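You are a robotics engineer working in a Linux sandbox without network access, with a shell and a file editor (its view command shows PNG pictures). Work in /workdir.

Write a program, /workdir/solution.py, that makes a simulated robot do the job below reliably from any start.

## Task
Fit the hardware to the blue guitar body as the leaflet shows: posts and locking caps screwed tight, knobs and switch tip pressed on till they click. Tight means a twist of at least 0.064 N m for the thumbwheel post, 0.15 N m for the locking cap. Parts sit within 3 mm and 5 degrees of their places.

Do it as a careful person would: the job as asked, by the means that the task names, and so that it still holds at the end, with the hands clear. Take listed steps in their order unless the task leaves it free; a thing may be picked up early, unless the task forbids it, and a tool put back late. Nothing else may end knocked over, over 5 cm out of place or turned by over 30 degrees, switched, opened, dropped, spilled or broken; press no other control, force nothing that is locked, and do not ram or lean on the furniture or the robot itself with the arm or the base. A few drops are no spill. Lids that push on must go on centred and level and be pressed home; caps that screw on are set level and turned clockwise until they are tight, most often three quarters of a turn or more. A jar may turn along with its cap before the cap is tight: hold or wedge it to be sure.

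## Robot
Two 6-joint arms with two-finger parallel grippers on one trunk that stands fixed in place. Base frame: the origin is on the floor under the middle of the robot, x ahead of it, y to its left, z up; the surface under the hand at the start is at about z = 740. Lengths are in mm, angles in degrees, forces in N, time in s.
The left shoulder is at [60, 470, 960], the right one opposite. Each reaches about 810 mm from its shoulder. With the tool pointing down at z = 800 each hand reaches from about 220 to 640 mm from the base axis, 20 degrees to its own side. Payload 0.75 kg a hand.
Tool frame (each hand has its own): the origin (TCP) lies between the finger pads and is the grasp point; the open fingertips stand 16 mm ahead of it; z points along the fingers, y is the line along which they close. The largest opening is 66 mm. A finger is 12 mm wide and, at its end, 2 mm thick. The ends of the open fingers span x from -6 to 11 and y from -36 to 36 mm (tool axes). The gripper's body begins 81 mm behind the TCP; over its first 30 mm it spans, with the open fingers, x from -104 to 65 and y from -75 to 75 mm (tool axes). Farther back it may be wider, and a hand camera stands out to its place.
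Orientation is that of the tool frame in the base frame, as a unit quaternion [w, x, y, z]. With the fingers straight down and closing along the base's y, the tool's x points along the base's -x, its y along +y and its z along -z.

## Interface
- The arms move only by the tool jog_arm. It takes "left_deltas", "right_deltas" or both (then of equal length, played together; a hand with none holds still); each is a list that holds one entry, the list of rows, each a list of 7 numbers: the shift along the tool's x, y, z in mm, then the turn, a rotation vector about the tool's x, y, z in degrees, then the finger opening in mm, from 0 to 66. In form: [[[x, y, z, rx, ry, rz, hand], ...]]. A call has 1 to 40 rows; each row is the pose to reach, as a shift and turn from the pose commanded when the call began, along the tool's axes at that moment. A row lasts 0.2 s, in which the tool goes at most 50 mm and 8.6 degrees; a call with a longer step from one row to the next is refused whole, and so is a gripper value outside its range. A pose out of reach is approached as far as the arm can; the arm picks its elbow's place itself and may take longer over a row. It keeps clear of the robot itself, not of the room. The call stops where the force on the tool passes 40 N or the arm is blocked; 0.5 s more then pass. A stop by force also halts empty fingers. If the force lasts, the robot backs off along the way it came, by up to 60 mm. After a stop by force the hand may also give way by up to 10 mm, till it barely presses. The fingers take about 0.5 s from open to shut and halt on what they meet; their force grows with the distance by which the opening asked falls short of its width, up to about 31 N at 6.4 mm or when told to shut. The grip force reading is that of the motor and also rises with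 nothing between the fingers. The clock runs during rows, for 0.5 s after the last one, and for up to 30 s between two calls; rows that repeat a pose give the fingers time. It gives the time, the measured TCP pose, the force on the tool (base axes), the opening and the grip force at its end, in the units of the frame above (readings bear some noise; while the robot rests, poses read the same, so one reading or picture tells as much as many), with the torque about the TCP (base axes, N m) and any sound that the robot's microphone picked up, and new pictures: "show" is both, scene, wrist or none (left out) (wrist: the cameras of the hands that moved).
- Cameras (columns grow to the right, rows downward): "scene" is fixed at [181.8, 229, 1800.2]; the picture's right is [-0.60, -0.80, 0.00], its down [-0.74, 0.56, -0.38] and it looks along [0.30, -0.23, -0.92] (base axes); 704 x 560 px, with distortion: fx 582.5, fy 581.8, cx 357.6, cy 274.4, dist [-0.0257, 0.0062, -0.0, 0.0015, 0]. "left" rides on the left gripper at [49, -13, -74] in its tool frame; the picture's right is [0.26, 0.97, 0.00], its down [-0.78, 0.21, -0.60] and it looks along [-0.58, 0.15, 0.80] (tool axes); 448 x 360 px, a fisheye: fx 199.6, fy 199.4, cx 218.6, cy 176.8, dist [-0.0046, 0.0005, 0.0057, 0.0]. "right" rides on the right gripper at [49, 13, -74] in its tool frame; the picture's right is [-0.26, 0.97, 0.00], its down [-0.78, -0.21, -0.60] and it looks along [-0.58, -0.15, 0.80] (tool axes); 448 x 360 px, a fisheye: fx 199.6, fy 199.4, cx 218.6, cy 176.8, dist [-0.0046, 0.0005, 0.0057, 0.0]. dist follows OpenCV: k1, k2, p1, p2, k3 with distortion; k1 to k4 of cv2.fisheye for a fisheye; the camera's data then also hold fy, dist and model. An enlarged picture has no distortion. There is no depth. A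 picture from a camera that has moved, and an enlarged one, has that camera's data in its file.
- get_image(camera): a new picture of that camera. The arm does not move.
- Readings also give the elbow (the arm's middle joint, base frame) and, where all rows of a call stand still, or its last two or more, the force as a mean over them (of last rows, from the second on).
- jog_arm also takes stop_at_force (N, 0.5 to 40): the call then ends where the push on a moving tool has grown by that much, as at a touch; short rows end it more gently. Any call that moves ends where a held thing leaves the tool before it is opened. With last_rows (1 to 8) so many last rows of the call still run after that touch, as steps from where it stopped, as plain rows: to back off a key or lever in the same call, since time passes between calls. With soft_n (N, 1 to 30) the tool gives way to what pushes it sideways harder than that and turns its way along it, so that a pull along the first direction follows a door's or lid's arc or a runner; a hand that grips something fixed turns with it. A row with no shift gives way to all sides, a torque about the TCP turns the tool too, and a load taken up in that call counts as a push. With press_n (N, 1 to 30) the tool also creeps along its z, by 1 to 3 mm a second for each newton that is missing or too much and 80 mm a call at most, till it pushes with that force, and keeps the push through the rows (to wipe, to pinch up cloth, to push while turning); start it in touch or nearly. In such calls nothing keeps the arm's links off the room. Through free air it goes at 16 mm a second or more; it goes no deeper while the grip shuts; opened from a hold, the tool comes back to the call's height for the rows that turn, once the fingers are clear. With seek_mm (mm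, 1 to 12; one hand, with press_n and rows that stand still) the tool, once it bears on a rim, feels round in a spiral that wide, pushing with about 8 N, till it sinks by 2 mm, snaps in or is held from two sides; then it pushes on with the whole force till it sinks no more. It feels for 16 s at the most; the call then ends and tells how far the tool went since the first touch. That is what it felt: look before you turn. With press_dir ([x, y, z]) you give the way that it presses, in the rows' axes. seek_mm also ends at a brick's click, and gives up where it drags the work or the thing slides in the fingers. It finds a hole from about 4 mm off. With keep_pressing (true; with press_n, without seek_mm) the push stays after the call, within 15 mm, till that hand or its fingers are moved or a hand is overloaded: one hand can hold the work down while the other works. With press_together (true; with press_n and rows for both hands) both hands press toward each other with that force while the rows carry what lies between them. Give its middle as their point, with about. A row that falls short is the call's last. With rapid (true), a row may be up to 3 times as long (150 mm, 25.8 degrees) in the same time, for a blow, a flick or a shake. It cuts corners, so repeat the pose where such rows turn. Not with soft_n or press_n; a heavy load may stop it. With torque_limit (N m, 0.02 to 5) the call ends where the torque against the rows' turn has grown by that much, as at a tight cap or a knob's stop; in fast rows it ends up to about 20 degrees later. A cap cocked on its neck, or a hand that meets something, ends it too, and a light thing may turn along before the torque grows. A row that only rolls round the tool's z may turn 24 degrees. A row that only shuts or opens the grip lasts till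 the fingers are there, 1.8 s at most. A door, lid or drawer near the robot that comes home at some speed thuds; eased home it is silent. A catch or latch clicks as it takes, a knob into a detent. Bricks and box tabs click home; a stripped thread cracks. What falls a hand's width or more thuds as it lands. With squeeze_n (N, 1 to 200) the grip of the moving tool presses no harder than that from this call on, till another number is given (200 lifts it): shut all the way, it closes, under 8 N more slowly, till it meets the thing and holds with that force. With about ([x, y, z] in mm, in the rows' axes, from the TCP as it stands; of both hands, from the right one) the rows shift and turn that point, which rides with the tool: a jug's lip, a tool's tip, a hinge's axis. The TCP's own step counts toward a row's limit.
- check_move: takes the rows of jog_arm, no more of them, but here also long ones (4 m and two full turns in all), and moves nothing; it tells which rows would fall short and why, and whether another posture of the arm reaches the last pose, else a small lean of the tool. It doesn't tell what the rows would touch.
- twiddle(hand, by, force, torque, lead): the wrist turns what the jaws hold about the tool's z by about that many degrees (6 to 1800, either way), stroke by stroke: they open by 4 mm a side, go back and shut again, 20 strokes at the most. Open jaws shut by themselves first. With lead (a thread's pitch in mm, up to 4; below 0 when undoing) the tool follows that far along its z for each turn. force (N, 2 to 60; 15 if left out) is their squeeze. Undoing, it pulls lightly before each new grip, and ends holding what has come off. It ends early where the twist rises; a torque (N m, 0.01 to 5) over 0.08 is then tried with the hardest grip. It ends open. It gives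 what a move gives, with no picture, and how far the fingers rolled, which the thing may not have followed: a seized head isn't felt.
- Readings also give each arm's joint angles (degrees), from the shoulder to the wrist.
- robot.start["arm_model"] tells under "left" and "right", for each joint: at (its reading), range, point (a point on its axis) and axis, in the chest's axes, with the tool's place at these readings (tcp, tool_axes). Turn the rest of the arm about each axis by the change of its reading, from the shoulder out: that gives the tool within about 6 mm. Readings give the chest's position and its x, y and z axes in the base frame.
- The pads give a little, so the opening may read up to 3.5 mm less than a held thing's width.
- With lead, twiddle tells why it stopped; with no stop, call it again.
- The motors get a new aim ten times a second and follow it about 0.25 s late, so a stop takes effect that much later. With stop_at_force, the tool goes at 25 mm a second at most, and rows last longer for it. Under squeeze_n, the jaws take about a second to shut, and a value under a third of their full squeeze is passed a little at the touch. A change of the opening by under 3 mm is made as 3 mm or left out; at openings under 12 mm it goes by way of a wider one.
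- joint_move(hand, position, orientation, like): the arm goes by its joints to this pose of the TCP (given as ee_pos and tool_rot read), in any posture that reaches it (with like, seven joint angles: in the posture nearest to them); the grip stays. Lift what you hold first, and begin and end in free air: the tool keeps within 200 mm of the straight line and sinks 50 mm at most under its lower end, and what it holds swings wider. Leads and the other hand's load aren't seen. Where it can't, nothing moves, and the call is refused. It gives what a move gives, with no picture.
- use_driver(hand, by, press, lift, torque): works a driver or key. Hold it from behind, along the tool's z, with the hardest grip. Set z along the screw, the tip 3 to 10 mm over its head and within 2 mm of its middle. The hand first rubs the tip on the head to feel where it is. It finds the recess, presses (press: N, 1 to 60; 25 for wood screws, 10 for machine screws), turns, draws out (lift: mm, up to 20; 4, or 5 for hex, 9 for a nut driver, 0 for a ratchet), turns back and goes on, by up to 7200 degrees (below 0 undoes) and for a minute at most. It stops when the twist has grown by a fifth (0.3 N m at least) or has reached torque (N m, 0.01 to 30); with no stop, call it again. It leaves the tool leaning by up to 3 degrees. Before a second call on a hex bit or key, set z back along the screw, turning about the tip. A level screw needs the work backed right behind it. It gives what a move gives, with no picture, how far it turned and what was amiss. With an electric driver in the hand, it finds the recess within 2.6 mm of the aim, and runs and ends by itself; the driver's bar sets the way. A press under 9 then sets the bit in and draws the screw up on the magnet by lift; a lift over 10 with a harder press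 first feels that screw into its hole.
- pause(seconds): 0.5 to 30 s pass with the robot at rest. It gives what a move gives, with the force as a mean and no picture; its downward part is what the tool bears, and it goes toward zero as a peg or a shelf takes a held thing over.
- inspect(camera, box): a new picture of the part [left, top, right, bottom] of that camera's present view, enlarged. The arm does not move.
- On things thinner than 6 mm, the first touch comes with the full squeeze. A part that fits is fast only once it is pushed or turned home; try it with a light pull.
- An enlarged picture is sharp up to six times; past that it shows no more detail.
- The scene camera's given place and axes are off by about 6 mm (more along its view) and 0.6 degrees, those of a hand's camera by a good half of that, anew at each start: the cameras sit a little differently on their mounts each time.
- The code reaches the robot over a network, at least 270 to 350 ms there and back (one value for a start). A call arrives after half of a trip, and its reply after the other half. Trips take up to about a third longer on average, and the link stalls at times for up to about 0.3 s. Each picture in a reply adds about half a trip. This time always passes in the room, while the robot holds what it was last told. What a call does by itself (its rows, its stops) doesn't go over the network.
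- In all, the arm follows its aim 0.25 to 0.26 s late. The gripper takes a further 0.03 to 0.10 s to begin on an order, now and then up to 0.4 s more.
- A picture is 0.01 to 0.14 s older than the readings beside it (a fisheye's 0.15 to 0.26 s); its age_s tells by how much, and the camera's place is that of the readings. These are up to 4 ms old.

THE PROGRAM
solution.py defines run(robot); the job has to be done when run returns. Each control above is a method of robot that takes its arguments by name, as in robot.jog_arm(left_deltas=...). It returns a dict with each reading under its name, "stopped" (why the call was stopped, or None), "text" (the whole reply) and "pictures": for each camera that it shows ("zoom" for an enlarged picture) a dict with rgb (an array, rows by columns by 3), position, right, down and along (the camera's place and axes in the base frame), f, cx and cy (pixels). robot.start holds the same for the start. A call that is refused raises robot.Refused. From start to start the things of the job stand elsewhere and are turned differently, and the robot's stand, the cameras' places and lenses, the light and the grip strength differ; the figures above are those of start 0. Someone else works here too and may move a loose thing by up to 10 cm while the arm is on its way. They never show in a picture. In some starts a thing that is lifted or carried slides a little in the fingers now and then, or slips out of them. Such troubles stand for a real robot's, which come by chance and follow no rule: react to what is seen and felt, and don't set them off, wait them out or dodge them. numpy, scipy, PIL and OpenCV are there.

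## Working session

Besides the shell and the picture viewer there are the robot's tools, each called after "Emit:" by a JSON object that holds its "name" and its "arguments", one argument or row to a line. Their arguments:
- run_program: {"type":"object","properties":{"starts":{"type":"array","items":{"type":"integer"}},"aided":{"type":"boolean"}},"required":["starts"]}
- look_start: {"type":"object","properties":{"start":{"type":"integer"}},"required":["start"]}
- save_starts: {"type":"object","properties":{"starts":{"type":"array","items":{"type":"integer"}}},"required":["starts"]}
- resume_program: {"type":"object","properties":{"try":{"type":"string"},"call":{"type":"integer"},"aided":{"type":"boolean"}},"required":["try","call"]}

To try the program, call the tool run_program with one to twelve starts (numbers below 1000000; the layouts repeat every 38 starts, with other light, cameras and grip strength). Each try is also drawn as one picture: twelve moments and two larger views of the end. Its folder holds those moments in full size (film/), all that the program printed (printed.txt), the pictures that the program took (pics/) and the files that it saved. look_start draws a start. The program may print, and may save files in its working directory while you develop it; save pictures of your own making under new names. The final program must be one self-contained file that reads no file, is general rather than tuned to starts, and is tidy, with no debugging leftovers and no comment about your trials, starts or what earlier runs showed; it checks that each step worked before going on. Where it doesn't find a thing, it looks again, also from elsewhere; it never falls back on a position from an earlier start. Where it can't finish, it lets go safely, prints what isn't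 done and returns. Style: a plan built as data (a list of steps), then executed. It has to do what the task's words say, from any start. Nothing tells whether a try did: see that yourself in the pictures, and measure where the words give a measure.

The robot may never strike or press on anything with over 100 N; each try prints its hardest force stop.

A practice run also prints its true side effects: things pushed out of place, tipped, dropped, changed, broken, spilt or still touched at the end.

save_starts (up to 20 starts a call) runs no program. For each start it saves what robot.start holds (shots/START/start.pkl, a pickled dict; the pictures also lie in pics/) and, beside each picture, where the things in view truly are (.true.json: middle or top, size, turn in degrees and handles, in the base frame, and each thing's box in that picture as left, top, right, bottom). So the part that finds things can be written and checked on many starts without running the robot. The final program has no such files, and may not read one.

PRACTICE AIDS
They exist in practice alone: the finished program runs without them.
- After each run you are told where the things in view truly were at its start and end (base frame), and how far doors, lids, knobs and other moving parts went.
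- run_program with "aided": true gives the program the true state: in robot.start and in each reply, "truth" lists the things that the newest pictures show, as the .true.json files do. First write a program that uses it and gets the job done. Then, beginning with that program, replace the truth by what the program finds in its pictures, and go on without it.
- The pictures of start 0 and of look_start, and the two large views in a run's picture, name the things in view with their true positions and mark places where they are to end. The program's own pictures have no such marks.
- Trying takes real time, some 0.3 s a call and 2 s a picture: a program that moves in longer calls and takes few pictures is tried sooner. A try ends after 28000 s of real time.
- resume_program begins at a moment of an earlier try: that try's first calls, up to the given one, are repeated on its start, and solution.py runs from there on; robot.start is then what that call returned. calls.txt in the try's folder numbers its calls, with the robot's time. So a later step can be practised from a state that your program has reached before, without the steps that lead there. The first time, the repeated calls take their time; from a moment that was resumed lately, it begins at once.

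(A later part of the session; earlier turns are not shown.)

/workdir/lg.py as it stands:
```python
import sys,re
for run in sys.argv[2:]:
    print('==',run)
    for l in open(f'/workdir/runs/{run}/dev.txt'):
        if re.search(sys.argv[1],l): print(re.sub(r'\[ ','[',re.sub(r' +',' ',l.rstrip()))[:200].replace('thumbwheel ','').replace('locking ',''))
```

Emit:
{"name": "run_program", "arguments": {
  "starts": [0,1,3,8,9,11,12,13,14,15,17,19],
  "aided": true
}}

```text
start 0: the program ran to its end; ended at 471 s after 234 calls; force stops 0; side effects: none; picture: runs/012_start0/film.png
truly, at the start (base frame, mm): black humbucker pickup middle [640.0, 252.0, 758.0], turned -79.0 degrees; pickup ring middle [423.0, 391.0, 752.0], turned 22.0 degrees; cream humbucker pickup middle [637.0, 371.0, 753.0], turned 5.0 degrees; pickup ring middle [402.0, 255.0, 752.0], turned 150.0 degrees; guitar bridge middle [526.0, -266.0, 755.0], turned 77.0 degrees; brass saddle middle [282.0, 307.0, 756.0], turned 144.0 degrees; brass saddle middle [358.0, 346.0, 756.0], turned 12.0 degrees; brass saddle middle [487.0, 353.0, 756.0], turned -94.0 degrees; brass saddle middle [511.0, 242.0, 756.0], turned -165.0 degrees; brass saddle middle [565.0, 346.0, 756.0], turned -38.0 degrees; brass saddle middle [489.0, 276.0, 756.0], turned 59.0 degrees; tailpiece middle [537.0, -325.0, 755.0], turned -70.0 degrees; thumbwheel post middle [640.0, -327.0, 751.0], turned -69.0 degrees; locking cap middle [610.0, -375.0, 755.0], turned 99.0 degrees; thumbwheel post middle [317.0, -303.0, 760.0], turned 66.0 degrees; locking cap middle [513.0, -434.0, 755.0], turned 47.0 degrees
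truly, at the end (base frame, mm): black humbucker pickup middle [640.0, 252.0, 758.0], turned -79.0 degrees; pickup ring middle [423.0, 391.0, 752.0], turned 22.0 degrees; cream humbucker pickup middle [637.0, 371.0, 753.0], turned 5.0 degrees; pickup ring middle [402.0, 255.0, 752.0], turned 150.0 degrees; guitar bridge middle [526.0, -266.0, 755.0], turned 77.0 degrees; brass saddle middle [282.0, 307.0, 756.0], turned 144.0 degrees; brass saddle middle [565.0, 346.0, 756.0], turned -38.0 degrees; tailpiece middle [537.0, -325.0, 755.0], turned -70.0 degrees; thumbwheel post middle [640.0, -327.0, 751.0], turned -69.0 degrees; locking cap middle [610.0, -375.0, 755.0], turned 99.0 degrees; thumbwheel post middle [319.0, -302.0, 760.0], turned 53.0 degrees; locking cap middle [513.0, -434.0, 755.0], turned 47.0 degrees; black control knob middle [350.0, 12.0, 804.0], turned -52.0 degrees; black control knob middle [334.0, 66.0, 804.0], turned 20.0 degrees; black control knob middle [350.0, 122.0, 804.0], turned 18.0 degrees; amber switch tip middle [520.0, -150.0, 807.0], turned -90.0 degrees

start 1: the program ran to its end; ended at 592 s after 297 calls; force stops 0; side effects: none; picture: runs/012_start1/film.png
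truly, at the start (base frame, mm): black humbucker pickup middle [686.0, 362.0, 759.0], turned 101.0 degrees; pickup ring middle [673.0, 255.0, 751.0], turned 82.0 degrees; cream humbucker pickup middle [532.0, 272.0, 762.0], turned 50.0 degrees; pickup ring middle [441.0, 283.0, 752.0], turned -171.0 degrees; guitar bridge middle [636.0, -276.0, 755.0], turned -126.0 degrees; brass saddle middle [349.0, 397.0, 756.0], turned 102.0 degrees; brass saddle middle [555.0, 341.0, 756.0], turned -138.0 degrees; brass saddle middle [333.0, 260.0, 756.0], turned 95.0 degrees; brass saddle middle [613.0, 332.0, 756.0], turned -94.0 degrees; brass saddle middle [391.0, 292.0, 756.0], turned 125.0 degrees; brass saddle middle [380.0, 395.0, 756.0], turned -168.0 degrees; tailpiece middle [612.0, -364.0, 755.0], turned 119.0 degrees; thumbwheel post middle [496.0, -355.0, 760.0], turned 52.0 degrees; locking cap middle [385.0, -269.0, 755.0], turned -153.0 degrees; thumbwheel post middle [517.0, -281.0, 760.0], turned -17.0 degrees; locking cap middle [414.0, -433.0, 755.0], turned -66.0 degrees
truly, at the end (base frame, mm): black humbucker pickup middle [687.0, 362.0, 759.0], turned 101.0 degrees; pickup ring middle [673.0, 255.0, 751.0], turned 82.0 degrees; cream humbucker pickup middle [532.0, 272.0, 762.0], turned 50.0 degrees; pickup ring middle [441.0, 283.0, 752.0], turned -171.0 degrees; guitar bridge middle [492.0, 38.0, 809.0], turned 90.0 degrees; brass saddle middle [349.0, 397.0, 756.0], turned 102.0 degrees; brass saddle middle [497.0, 38.0, 816.0], turned -89.0 degrees; brass saddle middle [508.0, 38.0, 816.0], turned -90.0 degrees; brass saddle middle [613.0, 332.0, 756.0], turned -94.0 degrees; brass saddle middle [518.0, 39.0, 816.0], turned -90.0 degrees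; brass saddle middle [380.0, 395.0, 756.0], turned -168.0 degrees; tailpiece middle [612.0, -364.0, 755.0], turned 119.0 degrees; thumbwheel post middle [449.0, 38.0, 800.0], turned -177.0 degrees; locking cap middle [385.0, -269.0, 755.0], turned -153.0 degrees; thumbwheel post middle [535.0, 38.0, 800.0], turned -141.0 degrees; locking cap middle [414.0, -433.0, 755.0], turned -66.0 degrees

start 3: the program ran to its end; ended at 629 s after 316 calls; force stops 0; side effects: none; picture: runs/012_start3/film.png
truly, at the start (base frame, mm): black humbucker pickup middle [597.0, 225.0, 762.0], turned -90.0 degrees; pickup ring middle [476.0, 203.0, 752.0], turned -102.0 degrees; cream humbucker pickup middle [689.0, 146.0, 759.0], turned -70.0 degrees; pickup ring middle [462.0, 104.0, 752.0], turned -45.0 degrees; guitar bridge middle [587.0, -425.0, 755.0], turned -90.0 degrees; brass saddle middle [552.0, 189.0, 756.0], turned 77.0 degrees; brass saddle middle [393.0, 97.0, 756.0], turned -134.0 degrees; brass saddle middle [560.0, 84.0, 756.0], turned -51.0 degrees; brass saddle middle [337.0, 229.0, 756.0], turned -55.0 degrees; brass saddle middle [403.0, 191.0, 756.0], turned -84.0 degrees; brass saddle middle [391.0, 212.0, 756.0], turned -17.0 degrees; tailpiece middle [587.0, -515.0, 755.0], turned -90.0 degrees; thumbwheel post middle [302.0, -478.0, 751.0], turned -180.0 degrees; locking cap middle [723.0, -465.0, 746.0], turned 60.0 degrees; thumbwheel post middle [498.0, -511.0, 760.0], turned 10.0 degrees; locking cap middle [394.0, -602.0, 746.0], turned -13.0 degrees
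truly, at the end (base frame, mm): black humbucker pickup middle [493.0, -155.0, 790.0], turned -90.0 degrees; pickup ring middle [493.0, -155.0, 796.0], turned 90.0 degrees; cream humbucker pickup middle [491.0, -245.0, 790.0], turned 90.0 degrees; pickup ring middle [491.0, -245.0, 796.0], turned 90.0 degrees; guitar bridge middle [587.0, -425.0, 755.0], turned -90.0 degrees; brass saddle middle [552.0, 189.0, 756.0], turned 77.0 degrees; brass saddle middle [393.0, 97.0, 756.0], turned -134.0 degrees; brass saddle middle [560.0, 84.0, 756.0], turned -51.0 degrees; brass saddle middle [337.0, 229.0, 756.0], turned -55.0 degrees; brass saddle middle [403.0, 191.0, 756.0], turned -84.0 degrees; brass saddle middle [391.0, 212.0, 756.0], turned -17.0 degrees; tailpiece middle [587.0, -515.0, 755.0], turned -90.0 degrees; thumbwheel post middle [302.0, -478.0, 751.0], turned -180.0 degrees; thumbwheel post middle [499.0, -509.0, 760.0], turned 57.0 degrees; locking cap middle [394.0, -602.0, 746.0], turned -13.0 degrees; black control knob middle [382.0, -401.0, 757.0], turned 115.0 degrees
pickup ring at (0, 0): it is not where it was; looking again

start 8: the program ran to its end; ended at 530 s after 196 calls; force stops 0; side effects: none; picture: runs/012_start8/film.png
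truly, at the start (base frame, mm): black humbucker pickup middle [570.0, 280.0, 762.0], turned -116.0 degrees; pickup ring middle [438.0, 274.0, 752.0], turned 167.0 degrees; cream humbucker pickup middle [587.0, 133.0, 762.0], turned 70.0 degrees; pickup ring middle [422.0, 180.0, 752.0], turned -90.0 degrees; guitar bridge middle [570.0, -421.0, 755.0], turned 79.0 degrees; brass saddle middle [282.0, 250.0, 756.0], turned -92.0 degrees; brass saddle middle [370.0, 247.0, 756.0], turned -50.0 degrees; brass saddle middle [284.0, 299.0, 756.0], turned -166.0 degrees; brass saddle middle [394.0, 140.0, 756.0], turned -12.0 degrees; brass saddle middle [546.0, 221.0, 756.0], turned -78.0 degrees; brass saddle middle [359.0, 212.0, 756.0], turned 146.0 degrees; tailpiece middle [537.0, -465.0, 755.0], turned -90.0 degrees; thumbwheel post middle [319.0, -348.0, 760.0], turned -14.0 degrees; locking cap middle [280.0, -399.0, 755.0], turned 47.0 degrees; thumbwheel post middle [689.0, -313.0, 751.0], turned 36.0 degrees; locking cap middle [460.0, -484.0, 755.0], turned -172.0 degrees
truly, at the end (base frame, mm): black humbucker pickup middle [570.0, 280.0, 762.0], turned -116.0 degrees; pickup ring middle [438.0, 274.0, 752.0], turned 167.0 degrees; cream humbucker pickup middle [587.0, 133.0, 762.0], turned 70.0 degrees; pickup ring middle [422.0, 180.0, 752.0], turned -90.0 degrees; guitar bridge middle [570.0, -421.0, 755.0], turned 79.0 degrees; brass saddle middle [282.0, 250.0, 756.0], turned -91.0 degrees; brass saddle middle [370.0, 247.0, 756.0], turned -50.0 degrees; brass saddle middle [284.0, 299.0, 756.0], turned -165.0 degrees; brass saddle middle [394.0, 140.0, 756.0], turned -12.0 degrees; brass saddle middle [546.0, 221.0, 756.0], turned -78.0 degrees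; brass saddle middle [359.0, 212.0, 756.0], turned 146.0 degrees; tailpiece middle [537.0, -465.0, 755.0], turned -90.0 degrees; thumbwheel post middle [399.0, -62.0, 797.0], turned 24.0 degrees; locking cap middle [280.0, -399.0, 755.0], turned 48.0 degrees; thumbwheel post middle [689.0, -313.0, 751.0], turned 36.0 degrees; locking cap middle [460.0, -484.0, 755.0], turned -172.0 degrees

start 9: the program ran to its end; ended at 538 s after 254 calls; force stops 0; side effects: none; picture: runs/012_start9/film.png
truly, at the start (base frame, mm): black humbucker pickup middle [682.0, 252.0, 759.0], turned -121.0 degrees; pickup ring middle [472.0, 275.0, 752.0], turned -90.0 degrees; cream humbucker pickup middle [564.0, 148.0, 762.0], turned -134.0 degrees; pickup ring middle [582.0, 237.0, 752.0], turned -87.0 degrees; guitar bridge middle [587.0, -375.0, 755.0], turned -90.0 degrees; brass saddle middle [430.0, 224.0, 756.0], turned 25.0 degrees; brass saddle middle [394.0, 267.0, 756.0], turned 158.0 degrees; brass saddle middle [475.0, 139.0, 756.0], turned -71.0 degrees; brass saddle middle [425.0, 201.0, 756.0], turned -179.0 degrees; brass saddle middle [335.0, 271.0, 756.0], turned -165.0 degrees; brass saddle middle [347.0, 219.0, 756.0], turned 12.0 degrees; tailpiece middle [587.0, -465.0, 755.0], turned -90.0 degrees; thumbwheel post middle [562.0, -414.0, 760.0], turned 140.0 degrees; locking cap middle [720.0, -477.0, 746.0], turned -59.0 degrees; thumbwheel post middle [339.0, -469.0, 760.0], turned -173.0 degrees; locking cap middle [657.0, -500.0, 755.0], turned 56.0 degrees
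truly, at the end (base frame, mm): black humbucker pickup middle [492.0, -106.0, 790.0], turned -90.0 degrees; pickup ring middle [493.0, -193.0, 796.0], turned 90.0 degrees; cream humbucker pickup middle [493.0, -193.0, 790.0], turned -90.0 degrees; pickup ring middle [492.0, -105.0, 796.0], turned -90.0 degrees; guitar bridge middle [587.0, -375.0, 755.0], turned -90.0 degrees; brass saddle middle [430.0, 224.0, 756.0], turned 25.0 degrees; brass saddle middle [394.0, 267.0, 756.0], turned 157.0 degrees; brass saddle middle [425.0, 201.0, 756.0], turned -179.0 degrees; brass saddle middle [335.0, 271.0, 756.0], turned -165.0 degrees; brass saddle middle [347.0, 219.0, 756.0], turned 12.0 degrees; tailpiece middle [587.0, -465.0, 755.0], turned -90.0 degrees; thumbwheel post middle [562.0, -412.0, 760.0], turned 83.0 degrees; thumbwheel post middle [338.0, -467.0, 760.0], turned 114.0 degrees; black control knob middle [671.0, -343.0, 753.0], turned -63.0 degrees; black control knob middle [585.0, -513.0, 757.0], turned 40.0 degrees; amber switch tip middle [570.0, -250.0, 806.0], turned -104.0 degrees

start 11: the program ran to its end; ended at 639 s after 254 calls; force stops 0; side effects: none; picture: runs/012_start11/film.png
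truly, at the start (base frame, mm): black humbucker pickup middle [681.0, 399.0, 759.0], turned -119.0 degrees; pickup ring middle [436.0, 397.0, 752.0], turned 47.0 degrees; cream humbucker pickup middle [613.0, 306.0, 762.0], turned -65.0 degrees; pickup ring middle [452.0, 256.0, 752.0], turned -8.0 degrees; guitar bridge middle [587.0, -275.0, 755.0], turned -90.0 degrees; brass saddle middle [529.0, 323.0, 756.0], turned -172.0 degrees; brass saddle middle [338.0, 392.0, 756.0], turned 92.0 degrees; brass saddle middle [381.0, 281.0, 756.0], turned 27.0 degrees; brass saddle middle [499.0, 238.0, 756.0], turned -18.0 degrees; brass saddle middle [404.0, 313.0, 756.0], turned -66.0 degrees; brass saddle middle [345.0, 285.0, 756.0], turned -81.0 degrees; tailpiece middle [329.0, -356.0, 755.0], turned -16.0 degrees; thumbwheel post middle [689.0, -253.0, 751.0], turned -86.0 degrees; locking cap middle [702.0, -378.0, 746.0], turned -80.0 degrees; thumbwheel post middle [476.0, -369.0, 760.0], turned -19.0 degrees; locking cap middle [542.0, -470.0, 746.0], turned 42.0 degrees
truly, at the end (base frame, mm): black humbucker pickup middle [682.0, 399.0, 759.0], turned -119.0 degrees; pickup ring middle [436.0, 397.0, 752.0], turned 47.0 degrees; cream humbucker pickup middle [613.0, 306.0, 762.0], turned -65.0 degrees; pickup ring middle [452.0, 256.0, 752.0], turned -8.0 degrees; guitar bridge middle [587.0, -275.0, 755.0], turned -90.0 degrees; brass saddle middle [529.0, 323.0, 756.0], turned -172.0 degrees; brass saddle middle [338.0, 392.0, 756.0], turned 92.0 degrees; brass saddle middle [381.0, 281.0, 756.0], turned 27.0 degrees; brass saddle middle [499.0, 238.0, 756.0], turned -18.0 degrees; brass saddle middle [404.0, 313.0, 756.0], turned -66.0 degrees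; brass saddle middle [345.0, 285.0, 756.0], turned -81.0 degrees; tailpiece middle [493.0, 86.0, 801.0], turned 90.0 degrees; thumbwheel post middle [689.0, -253.0, 751.0], turned -86.0 degrees; locking cap middle [536.0, 85.0, 814.0], turned -99.0 degrees; thumbwheel post middle [478.0, -368.0, 760.0], turned 17.0 degrees; locking cap middle [542.0, -470.0, 746.0], turned 42.0 degrees
switch tip at (78, -144): no grasp takes the switch tip to its place; looking again
switch tip at (78, -144): no grasp takes the switch tip to its place; looking again
switch tip at (78, -144): no grasp takes the switch tip to its place; looking again
switch tip at (78, -144): no grasp takes the switch tip to its place; looking again
switch tip at (78, -144): no grasp takes the switch tip to its place; looking again
switch tip at (78, -144): no grasp takes the switch tip to its place; looking again
switch tip at (78, -144): no grasp takes the switch tip to its place; looking again

start 12: the program ran to its end; ended at 733 s after 318 calls; force stops 0; side effects: none; picture: runs/012_start12/film.png
truly, at the start (base frame, mm): black humbucker pickup middle [611.0, 361.0, 762.0], turned 3.0 degrees; pickup ring middle [512.0, 357.0, 752.0], turned 90.0 degrees; cream humbucker pickup middle [716.0, 245.0, 762.0], turned -107.0 degrees; pickup ring middle [587.0, 243.0, 752.0], turned -72.0 degrees; guitar bridge middle [739.0, -306.0, 751.0], turned -150.0 degrees; brass saddle middle [459.0, 308.0, 756.0], turned 26.0 degrees; brass saddle middle [440.0, 259.0, 756.0], turned 38.0 degrees; brass saddle middle [540.0, 399.0, 756.0], turned 50.0 degrees; brass saddle middle [499.0, 232.0, 756.0], turned -118.0 degrees; brass saddle middle [723.0, 338.0, 747.0],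 turned 83.0 degrees; brass saddle middle [573.0, 317.0, 756.0], turned -170.0 degrees; tailpiece middle [637.0, -365.0, 755.0], turned -90.0 degrees; thumbwheel post middle [383.0, -379.0, 760.0], turned 75.0 degrees; locking cap middle [511.0, -280.0, 755.0], turned -99.0 degrees; thumbwheel post middle [549.0, -322.0, 760.0], turned -12.0 degrees; locking cap middle [589.0, -398.0, 755.0], turned -2.0 degrees
truly, at the end (base frame, mm): black humbucker pickup middle [611.0, 361.0, 762.0], turned 3.0 degrees; pickup ring middle [512.0, 357.0, 752.0], turned 90.0 degrees; cream humbucker pickup middle [718.0, 245.0, 761.0], turned -106.0 degrees; pickup ring middle [587.0, 243.0, 752.0], turned -72.0 degrees; guitar bridge middle [740.0, -306.0, 751.0], turned -151.0 degrees; brass saddle middle [459.0, 308.0, 756.0], turned 26.0 degrees; brass saddle middle [440.0, 259.0, 756.0], turned 38.0 degrees; brass saddle middle [540.0, 399.0, 756.0], turned 50.0 degrees; brass saddle middle [499.0, 232.0, 756.0], turned -118.0 degrees; brass saddle middle [723.0, 338.0, 747.0], turned 83.0 degrees; brass saddle middle [573.0, 317.0, 756.0], turned -170.0 degrees; tailpiece middle [541.0, 87.0, 801.0], turned 90.0 degrees; thumbwheel post middle [381.0, -378.0, 760.0], turned 133.0 degrees; locking cap middle [584.0, 87.0, 818.0], turned 56.0 degrees; thumbwheel post middle [551.0, -322.0, 760.0], turned 4.0 degrees; locking cap middle [589.0, -398.0, 755.0], turned -2.0 degrees
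switch tip at (78, -144): it is not where it was; looking again
tailpiece at (0, 92): no grasp takes the tailpiece to its place; looking again
MIT: raise RuntimeError('late')
                      ^^^^^^^^^^^^^^^^^^^^^^^^^^
RuntimeError: late

start 13: the program ran to its end; ended at 560 s after 234 calls; force stops 0; side effects: none; picture: runs/012_start13/film.png
truly, at the start (base frame, mm): black humbucker pickup middle [588.0, 259.0, 762.0], turned -122.0 degrees; pickup ring middle [370.0, 280.0, 752.0], turned 168.0 degrees; cream humbucker pickup middle [547.0, 180.0, 762.0], turned -90.0 degrees; pickup ring middle [422.0, 180.0, 752.0], turned -90.0 degrees; guitar bridge middle [616.0, -394.0, 754.0], turned 108.0 degrees; brass saddle middle [461.0, 221.0, 756.0], turned -48.0 degrees; brass saddle middle [511.0, 271.0, 756.0], turned -80.0 degrees; brass saddle middle [504.0, 139.0, 756.0], turned 59.0 degrees; brass saddle middle [491.0, 170.0, 756.0], turned -49.0 degrees; brass saddle middle [606.0, 192.0, 756.0], turned 42.0 degrees; brass saddle middle [458.0, 242.0, 756.0], turned -166.0 degrees; tailpiece middle [537.0, -465.0, 755.0], turned -90.0 degrees; thumbwheel post middle [361.0, -443.0, 760.0], turned -169.0 degrees; locking cap middle [483.0, -388.0, 755.0], turned 75.0 degrees; thumbwheel post middle [639.0, -459.0, 751.0], turned 74.0 degrees; locking cap middle [433.0, -554.0, 746.0], turned 77.0 degrees
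truly, at the end (base frame, mm): black humbucker pickup middle [588.0, 259.0, 762.0], turned -122.0 degrees; pickup ring middle [370.0, 280.0, 752.0], turned 168.0 degrees; cream humbucker pickup middle [547.0, 180.0, 762.0], turned -90.0 degrees; pickup ring middle [422.0, 180.0, 752.0], turned -90.0 degrees; guitar bridge middle [616.0, -394.0, 754.0], turned 108.0 degrees; brass saddle middle [461.0, 221.0, 756.0], turned -48.0 degrees; brass saddle middle [511.0, 271.0, 756.0], turned -80.0 degrees; brass saddle middle [504.0, 139.0, 756.0], turned 59.0 degrees; brass saddle middle [491.0, 170.0, 756.0], turned -49.0 degrees; brass saddle middle [606.0, 192.0, 756.0], turned 42.0 degrees; brass saddle middle [458.0, 242.0, 756.0], turned -166.0 degrees; tailpiece middle [442.0, -14.0, 801.0], turned 90.0 degrees; thumbwheel post middle [360.0, -441.0, 760.0], turned 108.0 degrees; locking cap middle [399.0, -14.0, 814.0], turned -32.0 degrees; thumbwheel post middle [639.0, -459.0, 751.0], turned 74.0 degrees; locking cap middle [433.0, -554.0, 746.0], turned 77.0 degrees

start 14: the program ran to its end; ended at 578 s after 229 calls; force stops 0; side effects: none; picture: runs/012_start14/film.png
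truly, at the start (base frame, mm): black humbucker pickup middle [635.0, 275.0, 759.0], turned 103.0 degrees; pickup ring middle [382.0, 392.0, 752.0], turned 85.0 degrees; cream humbucker pickup middle [522.0, 255.0, 762.0], turned -14.0 degrees; pickup ring middle [422.0, 280.0, 752.0], turned -90.0 degrees; guitar bridge middle [310.0, -354.0, 755.0], turned -162.0 degrees; brass saddle middle [348.0, 283.0, 756.0], turned 150.0 degrees; brass saddle middle [607.0, 376.0, 756.0], turned 93.0 degrees; brass saddle middle [389.0, 237.0, 756.0], turned 99.0 degrees; brass saddle middle [558.0, 356.0, 756.0], turned -82.0 degrees; brass saddle middle [347.0, 237.0, 756.0], turned -142.0 degrees; brass saddle middle [405.0, 322.0, 756.0], turned 145.0 degrees; tailpiece middle [573.0, -359.0, 755.0], turned 109.0 degrees; thumbwheel post middle [412.0, -348.0, 760.0], turned 121.0 degrees; locking cap middle [488.0, -300.0, 755.0], turned 52.0 degrees; thumbwheel post middle [621.0, -258.0, 751.0], turned 2.0 degrees; locking cap middle [532.0, -425.0, 755.0], turned 8.0 degrees
truly, at the end (base frame, mm): black humbucker pickup middle [635.0, 275.0, 759.0], turned 103.0 degrees; pickup ring middle [382.0, 392.0, 752.0], turned 85.0 degrees; cream humbucker pickup middle [522.0, 255.0, 762.0], turned -14.0 degrees; pickup ring middle [422.0, 280.0, 752.0], turned -90.0 degrees; guitar bridge middle [310.0, -354.0, 755.0], turned -162.0 degrees; brass saddle middle [348.0, 283.0, 756.0], turned 150.0 degrees; brass saddle middle [607.0, 376.0, 756.0], turned 93.0 degrees; brass saddle middle [389.0, 237.0, 756.0], turned 99.0 degrees; brass saddle middle [558.0, 356.0, 756.0], turned -82.0 degrees; brass saddle middle [347.0, 237.0, 756.0], turned -142.0 degrees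; brass saddle middle [405.0, 322.0, 756.0], turned 145.0 degrees; tailpiece middle [442.0, 86.0, 801.0], turned -90.0 degrees; thumbwheel post middle [414.0, -346.0, 760.0], turned 48.0 degrees; locking cap middle [398.0, 87.0, 814.0], turned -45.0 degrees; locking cap middle [532.0, -425.0, 755.0], turned 8.0 degrees; black control knob middle [571.0, -286.0, 757.0], turned 108.0 degrees

start 15: the program ran to its end; ended at 498 s after 257 calls; force stops 0; side effects: none; picture: runs/012_start15/film.png
truly, at the start (base frame, mm): black humbucker pickup middle [636.0, 241.0, 758.0], turned -153.0 degrees; pickup ring middle [422.0, 325.0, 752.0], turned -90.0 degrees; cream humbucker pickup middle [547.0, 230.0, 762.0], turned -90.0 degrees; pickup ring middle [422.0, 230.0, 752.0], turned -90.0 degrees; guitar bridge middle [508.0, -364.0, 755.0], turned -168.0 degrees; brass saddle middle [349.0, 241.0, 756.0], turned -59.0 degrees; brass saddle middle [489.0, 269.0, 756.0], turned 179.0 degrees; brass saddle middle [539.0, 300.0, 756.0], turned 52.0 degrees; brass saddle middle [287.0, 334.0, 756.0], turned -16.0 degrees; brass saddle middle [427.0, 272.0, 756.0], turned -37.0 degrees; brass saddle middle [488.0, 318.0, 756.0], turned 22.0 degrees; tailpiece middle [640.0, -400.0, 752.0], turned 39.0 degrees; thumbwheel post middle [335.0, -382.0, 760.0], turned 53.0 degrees; locking cap middle [573.0, -414.0, 755.0], turned -96.0 degrees; thumbwheel post middle [555.0, -366.0, 760.0], turned -104.0 degrees; locking cap middle [276.0, -434.0, 755.0], turned -75.0 degrees
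truly, at the end (base frame, mm): black humbucker pickup middle [636.0, 241.0, 758.0], turned -154.0 degrees; pickup ring middle [422.0, 325.0, 752.0], turned -90.0 degrees; cream humbucker pickup middle [547.0, 230.0, 762.0], turned -90.0 degrees; pickup ring middle [422.0, 230.0, 752.0], turned -90.0 degrees; guitar bridge middle [508.0, -364.0, 755.0], turned -168.0 degrees; brass saddle middle [287.0, 334.0, 756.0], turned -16.0 degrees; brass saddle middle [427.0, 272.0, 756.0], turned -37.0 degrees; tailpiece middle [640.0, -400.0, 752.0], turned 39.0 degrees; thumbwheel post middle [336.0, -380.0, 760.0], turned 68.0 degrees; locking cap middle [573.0, -414.0, 755.0], turned -96.0 degrees; thumbwheel post middle [553.0, -367.0, 760.0], turned -146.0 degrees; locking cap middle [276.0, -434.0, 755.0], turned -75.0 degrees; black control knob middle [334.0, 16.0, 804.0], turned -154.0 degrees; black control knob middle [350.0, -38.0, 804.0], turned 73.0 degrees; black control knob middle [350.0, 72.0, 804.0], turned 154.0 degrees; amber switch tip middle [520.0, -200.0, 806.0], turned -93.0 degrees

start 17: the program ran to its end; ended at 544 s after 213 calls; force stops 0; side effects: none; picture: runs/012_start17/film.png
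truly, at the start (base frame, mm): black humbucker pickup middle [629.0, 341.0, 762.0], turned 35.0 degrees; pickup ring middle [461.0, 348.0, 752.0], turned -48.0 degrees; cream humbucker pickup middle [597.0, 230.0, 762.0], turned -90.0 degrees; pickup ring middle [501.0, 233.0, 752.0], turned -41.0 degrees; guitar bridge middle [584.0, -342.0, 755.0], turned 82.0 degrees; brass saddle middle [403.0, 185.0, 756.0], turned -146.0 degrees; brass saddle middle [560.0, 348.0, 756.0], turned -126.0 degrees; brass saddle middle [570.0, 277.0, 756.0], turned 18.0 degrees; brass saddle middle [386.0, 270.0, 756.0], turned -110.0 degrees; brass saddle middle [337.0, 261.0, 756.0], turned 8.0 degrees; brass saddle middle [436.0, 182.0, 756.0], turned 128.0 degrees; tailpiece middle [404.0, -378.0, 755.0], turned -42.0 degrees; thumbwheel post middle [489.0, -297.0, 760.0], turned 140.0 degrees; locking cap middle [581.0, -416.0, 755.0], turned 56.0 degrees; thumbwheel post middle [677.0, -322.0, 751.0], turned -118.0 degrees; locking cap middle [614.0, -487.0, 755.0], turned -103.0 degrees
truly, at the end (base frame, mm): black humbucker pickup middle [629.0, 341.0, 762.0], turned 35.0 degrees; pickup ring middle [461.0, 348.0, 752.0], turned -48.0 degrees; cream humbucker pickup middle [597.0, 230.0, 762.0], turned -90.0 degrees; pickup ring middle [501.0, 233.0, 752.0], turned -41.0 degrees; guitar bridge middle [584.0, -342.0, 755.0], turned 82.0 degrees; brass saddle middle [403.0, 185.0, 756.0], turned -146.0 degrees; brass saddle middle [560.0, 348.0, 756.0], turned -126.0 degrees; brass saddle middle [570.0, 277.0, 756.0], turned 18.0 degrees; brass saddle middle [386.0, 270.0, 756.0], turned -110.0 degrees; brass saddle middle [337.0, 261.0, 756.0], turned 8.0 degrees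; brass saddle middle [436.0, 182.0, 756.0], turned 128.0 degrees; tailpiece middle [404.0, -378.0, 755.0], turned -42.0 degrees; thumbwheel post middle [490.0, -295.0, 760.0], turned 80.0 degrees; locking cap middle [581.0, -416.0, 755.0], turned 55.0 degrees; thumbwheel post middle [449.0, -12.0, 797.0], turned 142.0 degrees; locking cap middle [614.0, -487.0, 755.0], turned -104.0 degrees
thumbwheel post at (-43, 44): it is not where it was; looking again

start 19: the program ran to its end; ended at 529 s after 209 calls; force stops 0; side effects: none; picture: runs/012_start19/film.png
truly, at the start (base frame, mm): black humbucker pickup middle [683.0, 326.0, 762.0], turned 103.0 degrees; pickup ring middle [554.0, 331.0, 752.0], turned -61.0 degrees; cream humbucker pickup middle [686.0, 251.0, 762.0], turned -93.0 degrees; pickup ring middle [487.0, 223.0, 752.0], turned -117.0 degrees; guitar bridge middle [627.0, -322.0, 755.0], turned 139.0 degrees; brass saddle middle [614.0, 272.0, 756.0], turned 97.0 degrees; brass saddle middle [388.0, 331.0, 756.0], turned 103.0 degrees; brass saddle middle [591.0, 219.0, 756.0], turned -63.0 degrees; brass saddle middle [572.0, 189.0, 756.0], turned -6.0 degrees; brass saddle middle [625.0, 342.0, 756.0], turned -128.0 degrees; brass saddle middle [396.0, 263.0, 756.0], turned -61.0 degrees; tailpiece middle [710.0, -406.0, 755.0], turned -92.0 degrees; thumbwheel post middle [707.0, -308.0, 760.0], turned 35.0 degrees; locking cap middle [384.0, -318.0, 755.0], turned 56.0 degrees; thumbwheel post middle [730.0, -354.0, 751.0], turned 100.0 degrees; locking cap middle [523.0, -499.0, 750.0], turned 143.0 degrees
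truly, at the end (base frame, mm): black humbucker pickup middle [683.0, 326.0, 762.0], turned 103.0 degrees; pickup ring middle [554.0, 331.0, 752.0], turned -61.0 degrees; cream humbucker pickup middle [686.0, 251.0, 762.0], turned -93.0 degrees; pickup ring middle [487.0, 223.0, 752.0], turned -117.0 degrees; guitar bridge middle [627.0, -322.0, 755.0], turned 139.0 degrees; brass saddle middle [614.0, 272.0, 756.0], turned 97.0 degrees; brass saddle middle [388.0, 331.0, 756.0], turned 103.0 degrees; brass saddle middle [591.0, 219.0, 756.0], turned -63.0 degrees; brass saddle middle [572.0, 189.0, 756.0], turned -6.0 degrees; brass saddle middle [625.0, 342.0, 756.0], turned -128.0 degrees; brass saddle middle [396.0, 263.0, 756.0], turned -61.0 degrees; tailpiece middle [710.0, -406.0, 755.0], turned -92.0 degrees; thumbwheel post middle [585.0, -12.0, 797.0], turned -139.0 degrees; locking cap middle [384.0, -318.0, 755.0], turned 56.0 degrees; thumbwheel post middle [730.0, -354.0, 751.0], turned 100.0 degrees; locking cap middle [523.0, -499.0, 750.0], turned 143.0 degrees
```

```bash
cd /workdir; for s in 0 1 3 8 9 12 13 14 15 17 19; do echo "== $s"; awk '/STEP/{n++} n==1' runs/012_start$s/dev.txt | grep -E 'plan|push|HELD|SOUND|sinks|PRESSED|examine|WIGGLE|PRINT' | sed -E 's/ +/ /g; s/switch tip (at \(78, -144\))?//; s/\[[0-9]+ ([0-9]+)\]/\1/' | sed -E 's/push ([0-9.]+) \[[^]]*\]/push \1/' | cut -c1-120; done | head -150
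```

```text
== 0
138 plan [-109.6 -231.8 -39.3] t86 h-170 sc0.66 right final lean 34 -53 tips [-1.16 0. 6.59] open 16.0
184 HELD [ 79.65 -144.27 14.82] tilt [ 0.58 -0.45]
186 push 6 [ 78.53 -144.78 11.63] F [0.61, -0.13, 6.27] False
186 HELD [ 78.68 -144.86 11.51] tilt [ 0.97 -0.22]
189 push 10 [ 78.6 -144.61 8.8 ] F [0.23, -0.35, 11.63] False
189 HELD [ 78.76 -144.7 8.77] tilt [ 0.84 -0.14]
192 SOUND heard: snap
192 push 14 [ 78.69 -144.81 4.88] F [-0.34, -0.73, 16.55] True
192 HELD [ 78.51 -145.1 5.01] tilt [ 1.07 -0.21]
194 push 0.0 [ 78.77 -144.72 4.9 ] F None True
194 HELD [ 78.56 -145.03 4.96] tilt [ 1.01 -0.26]
194 sinks hard True [ -0.18 0.05 -10.72 0.35 0.83 0.64]
199 examine  [ 0.48 -0.37 4.55 0.58 0.45 0.05] sc 0.82 views 1 BEARS
199 PRESSED True held
== 1
141 plan [-145.4 -314. -39.2] t86 h161 sc0.64 right final lean 33 -53 tips [1.16 0. 6.59] open 16.0
178 push 6 [ 77.74 -145.39 11.1 ] F [0.83, 2.0, 6.67] False
178 HELD [ 77.75 -145.45 11.14] tilt [0.82 0.43]
181 push 10 [ 77.57 -145.22 8.21] F [5.37, 3.32, 7.74] False
181 HELD [ 77.6 -144.49 6.3 ] tilt [0.63 0.47]
184 SOUND heard: snap
184 push 14 [ 77.64 -145.37 1.99] F [8.81, 4.97, 10.11] True
184 HELD [ 77.23 -144.76 0.52] tilt [1.03 0.69]
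186 push 0.0 [ 77.72 -145.33 1.87] F None True
186 HELD [ 77.48 -145.39 2.24] tilt [0.92 0.39]
186 sinks True [ -0.08 -0.25 -10.92 -0.61 0.52 -1.2 ]
191 examine  [ 0.16 -0.45 4.28 1.56 0.14 0.44] sc 0.82 views 1 BEARS
191 PRESSED True held
== 3
149 plan [-114. -326. -39.3] t86 h-1 sc0.70 right final lean -41 45 tips [0.35 0. 7.53] open 16.0
252 HELD [ 79.25 -145.2 14.04] tilt [-0.2 0.56]
255 push 6 [ 78.65 -145.26 10.72] F [3.15, 0.68, 5.64] False
255 HELD [ 80.21 -145.11 10.89] tilt [-7.94 1.87]
258 push 10 [ 78.57 -145.26 7.78] F [-0.9, -0.82, 14.08] False
258 HELD [ 80.54 -145.21 8.09] tilt [-9.48 2.65]
260 SOUND heard: snap
260 push 14 [ 78.33 -145.18 2.61] F [5.22, 0.87, 11.97] True
260 HELD [ 81.18 -145.79 3.01] tilt [-8.63 2.64]
262 push 0.0 [ 78.85 -144.96 2.14] F None True
262 HELD [ 81.34 -145.75 2.85] tilt [-6.64 2.51]
262 sinks hard True [ 0.82 -0.62 -12.43 0.11 0.8 0.73]
267 examine  [ 0.21 0.27 4.73 -1.97 -3.48 0.44] sc 0.84 views 1 BEARS
267 PRESSED True held
== 8
159 plan [-112.4 -280.2 -39.4] t86 h8 sc0.66 right final lean -34 53 tips [0.03 0. 7.5 ] open 16.0
199 push 6 [ 77.85 -145.29 10.75] F [1.51, 0.09, 5.72] False
199 HELD [ 78.6 -145.82 10.67] tilt [-0.51 -0.62]
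201 push 10 [ 77.77 -145.33 8.59] F [3.14, 1.04, 10.12] False
201 HELD [ 78.57 -145.92 8.35] tilt [-1.13 -0.61]
204 SOUND heard: snap
204 push 14 [ 78.04 -144.9 3.55] F [4.11, 3.27, 14.78] True
204 HELD [ 78.67 -145.69 3.43] tilt [-1.36 0.53]
206 push 0.0 [ 77.93 -144.79 3.65] F None True
206 HELD [ 78.64 -145.69 3.74] tilt [-1.29 0.89]
206 sinks True [ -0.28 0.01 -11.15 0.31 -0.27 1.46]
212 examine  [ 0.38 0.38 4.48 -1.98 -1.55 0.01] sc 0.84 views 1 BEARS
212 PRESSED True held
== 9
142 plan [-117.7 -235.8 -39.2] t85 h-85 sc0.74 right final lean 33 -53 tips [-1.16 0. 6.59] open 16.0
176 HELD [ 77.31 -145.87 12.53] tilt [0.32 0.07]
178 push 6 [ 77.18 -145.67 10.49] F [2.11, 1.68, 5.28] False
178 HELD [ 77.18 -145.8 10.34] tilt [0.34 0.38]
181 push 10 [ 76.93 -145.8 7.56] F [4.43, 1.62, 9.34] False
181 HELD [ 77.11 -145.54 7.65] tilt [0.39 0.06]
184 SOUND heard: snap
184 push 14 [ 76.69 -145.75 2.86] F [6.04, 3.27, 11.56] True
184 HELD [ 77.06 -145.8 2.92] tilt [ 0.42 -0.27]
186 push 0.0 [ 76.94 -145.67 2.58] F None True
186 HELD [ 77.22 -145.63 2.71] tilt [-0.06 -0.37]
186 sinks hard True [ -0.16 -0.49 -11.03 -0.47 0.72 0.36]
191 examine  [ 0.48 -0.52 4.43 2.21 -0.33 0.51] sc 0.90 views 1 BEARS
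191 PRESSED True held
== 12
141 plan [ 59.9 -318.4 -39.3] t86 h-32 sc0.66 right via switch tip [ -90. -318. -39.3] t86 h-30 sc0.66 lean 4 4 tips [-3
147 PRINT : it is not where it was; looking again
151 plan [ 4.5 -368.6 -39.3] t86 h-171 sc0.70 right final lean 26 -60 tips [1.6 0. 6.77] open 16.0
195 push 6 [ 78.09 -145.78 11.64] F [4.22, 3.0, 7.12] False
195 HELD [ 77.88 -145.75 11.9 ] tilt [-0.84 0.15]
198 push 10 [ 77.47 -146.48 7.78] F [5.2, 3.56, 11.11] False
198 HELD [ 77.98 -145.34 8.62] tilt [-4.33 -4.14]
200 SOUND heard: snap
200 push 14 [ 77.51 -146.31 4.56] F [3.77, 2.19, 17.13] True
200 HELD [ 78.17 -145.57 5.26] tilt [-4.2 -4.16]
202 push 0.0 [ 77.65 -146.09 4.59] F None True
202 HELD [ 77.75 -145.27 5.23] tilt [-3.4 -3.56]
202 sinks True [ -0.82 -0.81 -10.28 -0.66 -0.49 -0.83]
213 examine  [-0.09 -0.27 5.67 2.97 -2.74 0.07] sc 0.80 views 1 BEARS
213 PRESSED True held
== 13
151 plan [ -81.4 -301.9 -39.3] t86 h-5 sc0.62 right final lean -41 45 tips [0.35 0. 7.53] open 16.0
208 push 6 [ 77.78 -147.03 12.7 ] F [3.81, 2.91, 9.32] False
208 HELD [ 77.84 -146.59 12.58] tilt [-0.78 0.89]
211 push 10 [ 78.13 -146.69 9.39] F [3.68, 0.16, 8.77] False
211 HELD [ 78.31 -146.25 9.5 ] tilt [-1. -0.56]
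213 push 14 [ 78.14 -146.4 6.88] F [4.8, 2.46, 14.2] False
213 HELD [ 78.32 -146.44 7.22] tilt [-1.71 -0.47]
216 SOUND heard: snap
216 push 18 [ 78.02 -145.76 1.78] F [7.22, 4.68, 17.0] True
216 HELD [ 78.39 -146.3 2.17] tilt [-1.61 2.3 ]
218 push 0.0 [ 77.95 -145.83 1.92] F None True
218 HELD [ 78.15 -146.38 2.5 ] tilt [-1.42 2.76]
218 sinks True [ -0.08 -1.18 -11.96 0.1 -0.52 0.68]
223 examine  [ 1.03 0.56 4.92 -2.24 -1.54 -0.41] sc 0.85 views 1 BEARS
223 PRESSED True held
== 14
135 plan [ -50.1 -283.5 -39.3] t86 h-88 sc0.77 right final lean 33 -53 tips [-1.16 0. 6.59] open 16.0
173 HELD [ 76.72 -144.91 12.55] tilt [ 0.76 -0.23]
176 push 6 [ 77.07 -144.86 9.66] F [1.9, 1.46, 6.12] False
176 HELD [ 76.94 -144.94 9.43] tilt [ 0.7 -0.08]
178 push 10 [ 77.28 -144.62 7.28] F [1.39, 1.25, 11.1] False
178 HELD [ 77.14 -144.95 6.77] tilt [ 0.51 -0.22]
181 SOUND heard: snap
181 push 14 [ 77.09 -144.89 2.73] F [1.18, 0.81, 16.11] True
181 HELD [ 77.11 -144.74 2.1 ] tilt [ 0.22 -0.88]
183 push 0.0 [ 76.93 -144.86 2.95] F None True
183 HELD [ 77.05 -144.68 2.51] tilt [-0.04 -1.05]
183 sinks hard True [ 0.74 -0.01 -11. 0.29 0.95 0.79]
188 examine  [ 0.39 -0.21 4.56 1.98 1.1 -0.44] sc 0.91 views 1 BEARS
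188 PRESSED True held
== 15
154 plan [-169.5 -240.8 -39.4] t87 h-158 sc0.68 right via switch tip [ 14. -374. -39.3] t86 h-120 sc0.68 lean -3 -4 tips
179 plan [ 13.9 -373. -39.2] t88 h-119 sc0.71 right final lean 35 -53 tips [-1.16 0. 6.59] open 16.0
217 push 6 [ 78.27 -145.31 9.32] F [1.37, 1.17, 5.84] False
217 HELD [ 78.57 -145.42 9.25] tilt [ 1.42 -0.29]
219 push 10 [ 78.5 -145.24 7.01] F [1.96, 1.22, 9.98] False
219 HELD [ 78.56 -145.36 7.03] tilt [ 1.03 -0.35]
222 SOUND heard: snap
222 push 14 [ 78.25 -145.21 2.39] F [3.49, 1.33, 15.27] True
222 HELD [ 78.45 -145.43 2.36] tilt [ 0.56 -1.01]
224 push 0.0 [ 78.34 -145.2 2.38] F None True
224 HELD [ 78.46 -145.46 2.41] tilt [ 0.48 -1.16]
224 sinks True [ -0.29 -0.2 -11.14 0.17 1.71 0.23]
229 examine  [ 0.4 -0.07 3.91 1.86 0.75 -0.54] sc 0.81 views 1 BEARS
229 PRESSED True held
== 17
147 plan [ 87.8 -321.9 -39.3] t86 h36 sc0.70 right via switch tip [ -74. -222. -39.3] t86 h90 sc0.70 lean 4 4 tips [-3. 
177 plan [ -75.2 -223.6 -39.3] t86 h88 sc0.76 right final lean 33 -53 tips [-1.16 0. 6.59] open 16.0
219 HELD [ 77.26 -145.35 13.46] tilt [0.93 0.86]
221 push 6 [ 77.11 -144.91 11.06] F [3.42, 1.86, 6.91] False
221 HELD [ 77.03 -145.54 11.36] tilt [1.06 0.84]
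224 push 10 [ 77.32 -145.01 7.87] F [4.3, 2.83, 10.19] False
224 HELD [ 77. -145.47 8.26] tilt [0.51 0.56]
226 SOUND heard: snap
226 push 14 [ 77.38 -145.2 3.17] F [5.11, 2.55, 14.57] True
226 HELD [ 77.01 -145.49 3.47] tilt [0.44 0.37]
228 push 0.0 [ 77.38 -145.05 3.18] F None True
228 HELD [ 77.27 -145.46 3.64] tilt [0.36 0.07]
228 sinks hard True [ -0.23 -0.54 -11.04 -0.07 0.21 -0.05]
233 examine  [ 0.29 -0.46 4.41 2.32 -0.71 0.42] sc 0.88 views 1 BEARS
```

```bash
cd /workdir && python3 lg.py 'CALIB|SCREWED|twisted|stroke|examine|sighted|FAILED' 012_start{0,1,3,8,9,11,12,13,14,15,17,19} | sed -E 's/\[[0-9]+ ([0-9]+)\]/\1/; s/ at \([^)]*\)//' | grep -v "switch tip" | cut -c1-130 | awk '/sighted/{s=$3" "$5" "$7" "$9; next} /examine/{print $0, "|", s; next} {print}'
```

```text
== 012_start0
242 examine knob [0.01 -0.31 4.98 -0.18 -0.61 0.6 ] sc 0.53 views 1 BEARS | right 45 165 137
263 examine knob [0.27 0.08 2.33 -0.04 -0.3 -0.3 ] sc 0.63 views 1 BEARS | right 32 -74 138
364 examine knob [0.03 -0.13 3.75 -0.05 -0.18 0.69] sc 0.64 views 1 BEARS | right 32 -60 140
386 examine knob [0.11 0.04 3.12 0.09 -0.46 -1.85] sc 0.54 views 1 BEARS | right 45 -180 137
440 examine knob [-0.18 -0.32 4.76 0.02 -0.05 -0.72] sc 0.56 views 1 BEARS | right 22 -138 141
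470 examine knob [-0.22 0.26 2.73 0.17 -0.04 0.73] sc 0.69 views 1 BEARS | left 31 31 141
== 012_start1
274 examine post [-0.05 -0.39 -6.7 -0.46 0.54 0.27] sc 0.56 views 1 BEARS | right 31 -152 142
328 examine post [-0.33 0.12 -5.82 -0.72 0.34 -0.23] sc 0.53 views 1 BEARS | right 42 -120 142
407 examine bridge [0.39 0.15 10.62 -0.69 0. -0.17] sc 0.77 views 1 BEARS | left 45 104 156
459 examine saddle [0.5 0.14 16.61 0. -0.22 0.32] sc 0.79 views 1 BEARS | left 45 105 134
512 examine saddle [0.35 0.13 16.34 -0.31 -0.33 0.49] sc 0.78 views 1 BEARS | left 45 105 133
591 examine saddle [-0.2 0.07 16.22 -1.16 -0.44 0.79] sc 0.69 views 1 BEARS | left 44 75 137
== 012_start3
348 examine black pickup [0.47 0.21 -15.91 -0.49 0.12 0.32] sc 0.59 views 1 BEARS | right 42 -60 156
444 examine cream pickup [0.18 -0.3 -15.61 0.07 -0.64 -0.12] sc 0.75 views 1 BEARS | right 43 180 153
542 examine pickup ring [0.36 1.26 1.4 -0.11 -0.29 0.19] sc 0.92 views 1 BEARS | right 45 180 152
628 examine pickup ring [-0.11 -0.49 0.32 -0.03 -0.28 0.09] sc 0.93 views 1 BEARS | right 46 -179 153
== 012_start8
282 FAILED 7 attempts were not enough
364 examine post [0.06 0.17 -6.21 -0.37 0.36 0.11] sc 0.59 views 1 BEARS | right 33 -149 143
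364 stroke right 180 lean 0 tips [-43. 44. 1.7]
524 twisted (np.float64(1166.764446736796), np.True_)
524 SCREWED True [([399.0, -62.0, 797.0], 0, 24.0)]
528 examine post [-0.18 -0.05 -9.12 -0.54 -0.45 0.43] sc 0.63 views 1 BEARS | right 43 -44 142
== 012_start9
275 examine black pickup [-0.29 -0.19 -15.83 -0.22 -0.02 0.34] sc 0.69 views 1 BEARS | right 44 -75 152
361 examine cream pickup [0.3 0.42 -14.77 -0.05 -0.56 -0.07] sc 0.76 views 1 BEARS | right 42 180 154
442 examine pickup ring [0.76 0.33 1.01 0.26 0.08 0.11] sc 0.86 views 1 BEARS | right 46 -74 154
537 examine pickup ring [1.21 0.78 0.65 0.46 0.07 0.28] sc 0.87 views 1 BEARS | right 45 -60 154
== 012_start11
195 FAILED 7 attempts were not enough
285 examine tailpiece [0.33 -0.05 1.96 -1.33 0.66 -0.07] sc 0.78 views 1 BEARS | left 45 75 157
342 examine cap [0.27 0.13 18.96 0.02 -0.15 -0.55] sc 0.75 views 1 BEARS | right 32 -120 135
342 stroke left 130 lean 20 tips [44.24 92.58 19.14]
594 twisted (np.float64(1460.3395303651562), np.True_)
594 SCREWED True [([536.0, 85.0, 814.0], 0, -98.0)]
594 stroke left 130 lean 20 tips [44.24 92.58 19.14]
614 CALIBRATION twist cap grip 26.0 [0.1 0.05 0.05 0.03 0.02] 0.0
630 CALIBRATION twist cap grip 0 [0.18 0.24 0.21 0.2 0.14] 33.2
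638 examine cap [-0.05 0.25 15.41 -0.04 0.11 0.04] sc 0.66 views 1 BEARS | left 45 165 136
== 012_start12
346 examine tailpiece [0.24 -0.12 1.92 -1.4 -0.59 0.97] sc 0.70 views 1 BEARS | left 44 120 158
429 examine cap [-0.1 -0.17 18.98 0.33 -0.69 0.39] sc 0.66 views 1 BEARS | left 31 165 136
429 stroke left 100 lean 30 tips [44.93 92.52 19.93]
570 twisted (np.float64(558.0734381223931), np.True_)
573 examine cap [-0.07 0.37 17.17 0.13 -0.06 -0. ] sc 0.55 views 1 BEARS | left 64 -163 133
573 stroke left 100 lean 30 tips [44.93 92.52 19.93]
673 twisted (np.float64(803.1124805304873), False)
673 SCREWED False [([584.0, 87.0, 818.0], 0, 78.0)]
673 stroke left 100 lean 30 tips [44.93 92.52 19.93]
697 CALIBRATION twist cap grip 26.0 [0.11 0.07 0.12 0.06 -0.01] 0.0
714 CALIBRATION twist cap grip 0 [0.11 0.07 0.05 0.04 0.06] 33.2
724 examine cap [-0.72 0.09 18.82 -0.28 -0.3 0.65] sc 0.72 views 1 BEARS | left 32 88 136
732 examine cap [0.09 0.02 19.35 0.05 0.08 0.5 ] sc 0.62 views 1 BEARS | left 64 119 133
== 012_start13
276 examine tailpiece [0.03 -0.13 1.71 -0.47 0.4 0.2 ] sc 0.77 views 1 BEARS | right 45 -75 157
328 examine cap [0.06 -0.04 20.2 -0.47 0.08 -0.4 ] sc 0.51 views 1 BEARS | right 45 150 135
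328 stroke right 180 lean 0 tips [-43. 92. 17.42]
514 twisted (np.float64(1443.7688212269275), np.True_)
514 SCREWED True [([399.0, -14.0, 814.0], 0, -32.0)]
514 stroke right 180 lean 0 tips [-43. 92. 17.42]
533 CALIBRATION twist cap grip 26.0 [-0.06 -0.01 -0.01 -0.01 0.03] 0.1
549 CALIBRATION twist cap grip 0 [0.1 0.07 0.15 0.18 0.15] 26.9
558 examine cap [-0.08 0.04 15.5 -0.43 -0.26 0.13] sc 0.81 views 1 BEARS | right 45 -60 136
== 012_start14
289 examine tailpiece [-0.1 -0.18 1.73 -0.45 0.86 -0.29] sc 0.80 views 1 BEARS | left 45 61 158
347 examine cap [0.03 0.12 19.84 0.14 -0.51 -0.76] sc 0.64 views 1 BEARS | right 45 -166 136
347 stroke left 180 lean 0 tips [-43. 92. 17.42]
537 twisted (np.float64(1447.7612673631027), np.True_)
537 SCREWED True [([398.0, 87.0, 814.0], 0, -44.0)]
537 stroke left 180 lean 0 tips [-43. 92. 17.42]
554 CALIBRATION twist cap grip 26.0 [-0. 0.06 0.02 0.01 0.05] 0.0
569 CALIBRATION twist cap grip 0 [0.17 0.1 0.21 0.26 0.2 ] 32.0
577 examine cap [-0.16 0.39 15.34 -0.12 -0.64 0.19] sc 0.75 views 1 BEARS | left 32 44 136
== 012_start15
274 examine knob [-0.28 0.25 4.36 0.69 -0.19 0.72] sc 0.57 views 1 BEARS | right 44 -104 139
295 examine knob [-0.17 0.04 3.51 0.57 0.56 -2.19] sc 0.58 views 1 BEARS | right 44 -44 139
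365 examine knob [-0.09 0.11 3.57 -0.22 -0. 0.68] sc 0.63 views 1 BEARS | right 31 -61 142
385 examine knob [-0.11 -0.21 3.76 -0.44 -0.14 -0.23] sc 0.54 views 1 BEARS | right 44 151 138
470 examine knob [-0.59 -0.15 4.39 0.68 0.22 -0.4 ] sc 0.59 views 1 BEARS | right 44 -75 138
497 examine knob [0.22 -0.2 3.29 -0.72 0.19 1.07] sc 0.56 views 1 BEARS | left 44 75 139
== 012_start17
344 examine post [-0.3 -0.41 -7.11 0.05 0.44 -0.4 ] sc 0.58 views 1 BEARS | right 30 165 149
344 stroke right 145 lean 15 tips [-43.52 44.9 2.99]
540 twisted (np.float64(1466.8298882969284), np.True_)
540 SCREWED True [([449.0, -12.0, 797.0], 0, 142.0)]
543 examine post [-0.11 0.07 -9.26 -0.54 -0.59 0.38] sc 0.56 views 1 BEARS | right 44 -75 140
== 012_start19
262 examine post [-0.07 -0.26 -6.78 -0.25 0.36 -0.43] sc 0.59 views 1 BEARS | right 30 -166 144
262 stroke right 65 lean 40 tips [43.67 46.48 4.91]
526 twisted (np.float64(1439.653014234991), np.True_)
526 SCREWED True [([585.0, -12.0, 797.0], 0, -139.0)]
528 examine post [-0.01 -0.01 -9.05 -0.74 -0.03 0. ] sc 0.60 views 1 BEARS | right 54 -105 139
```

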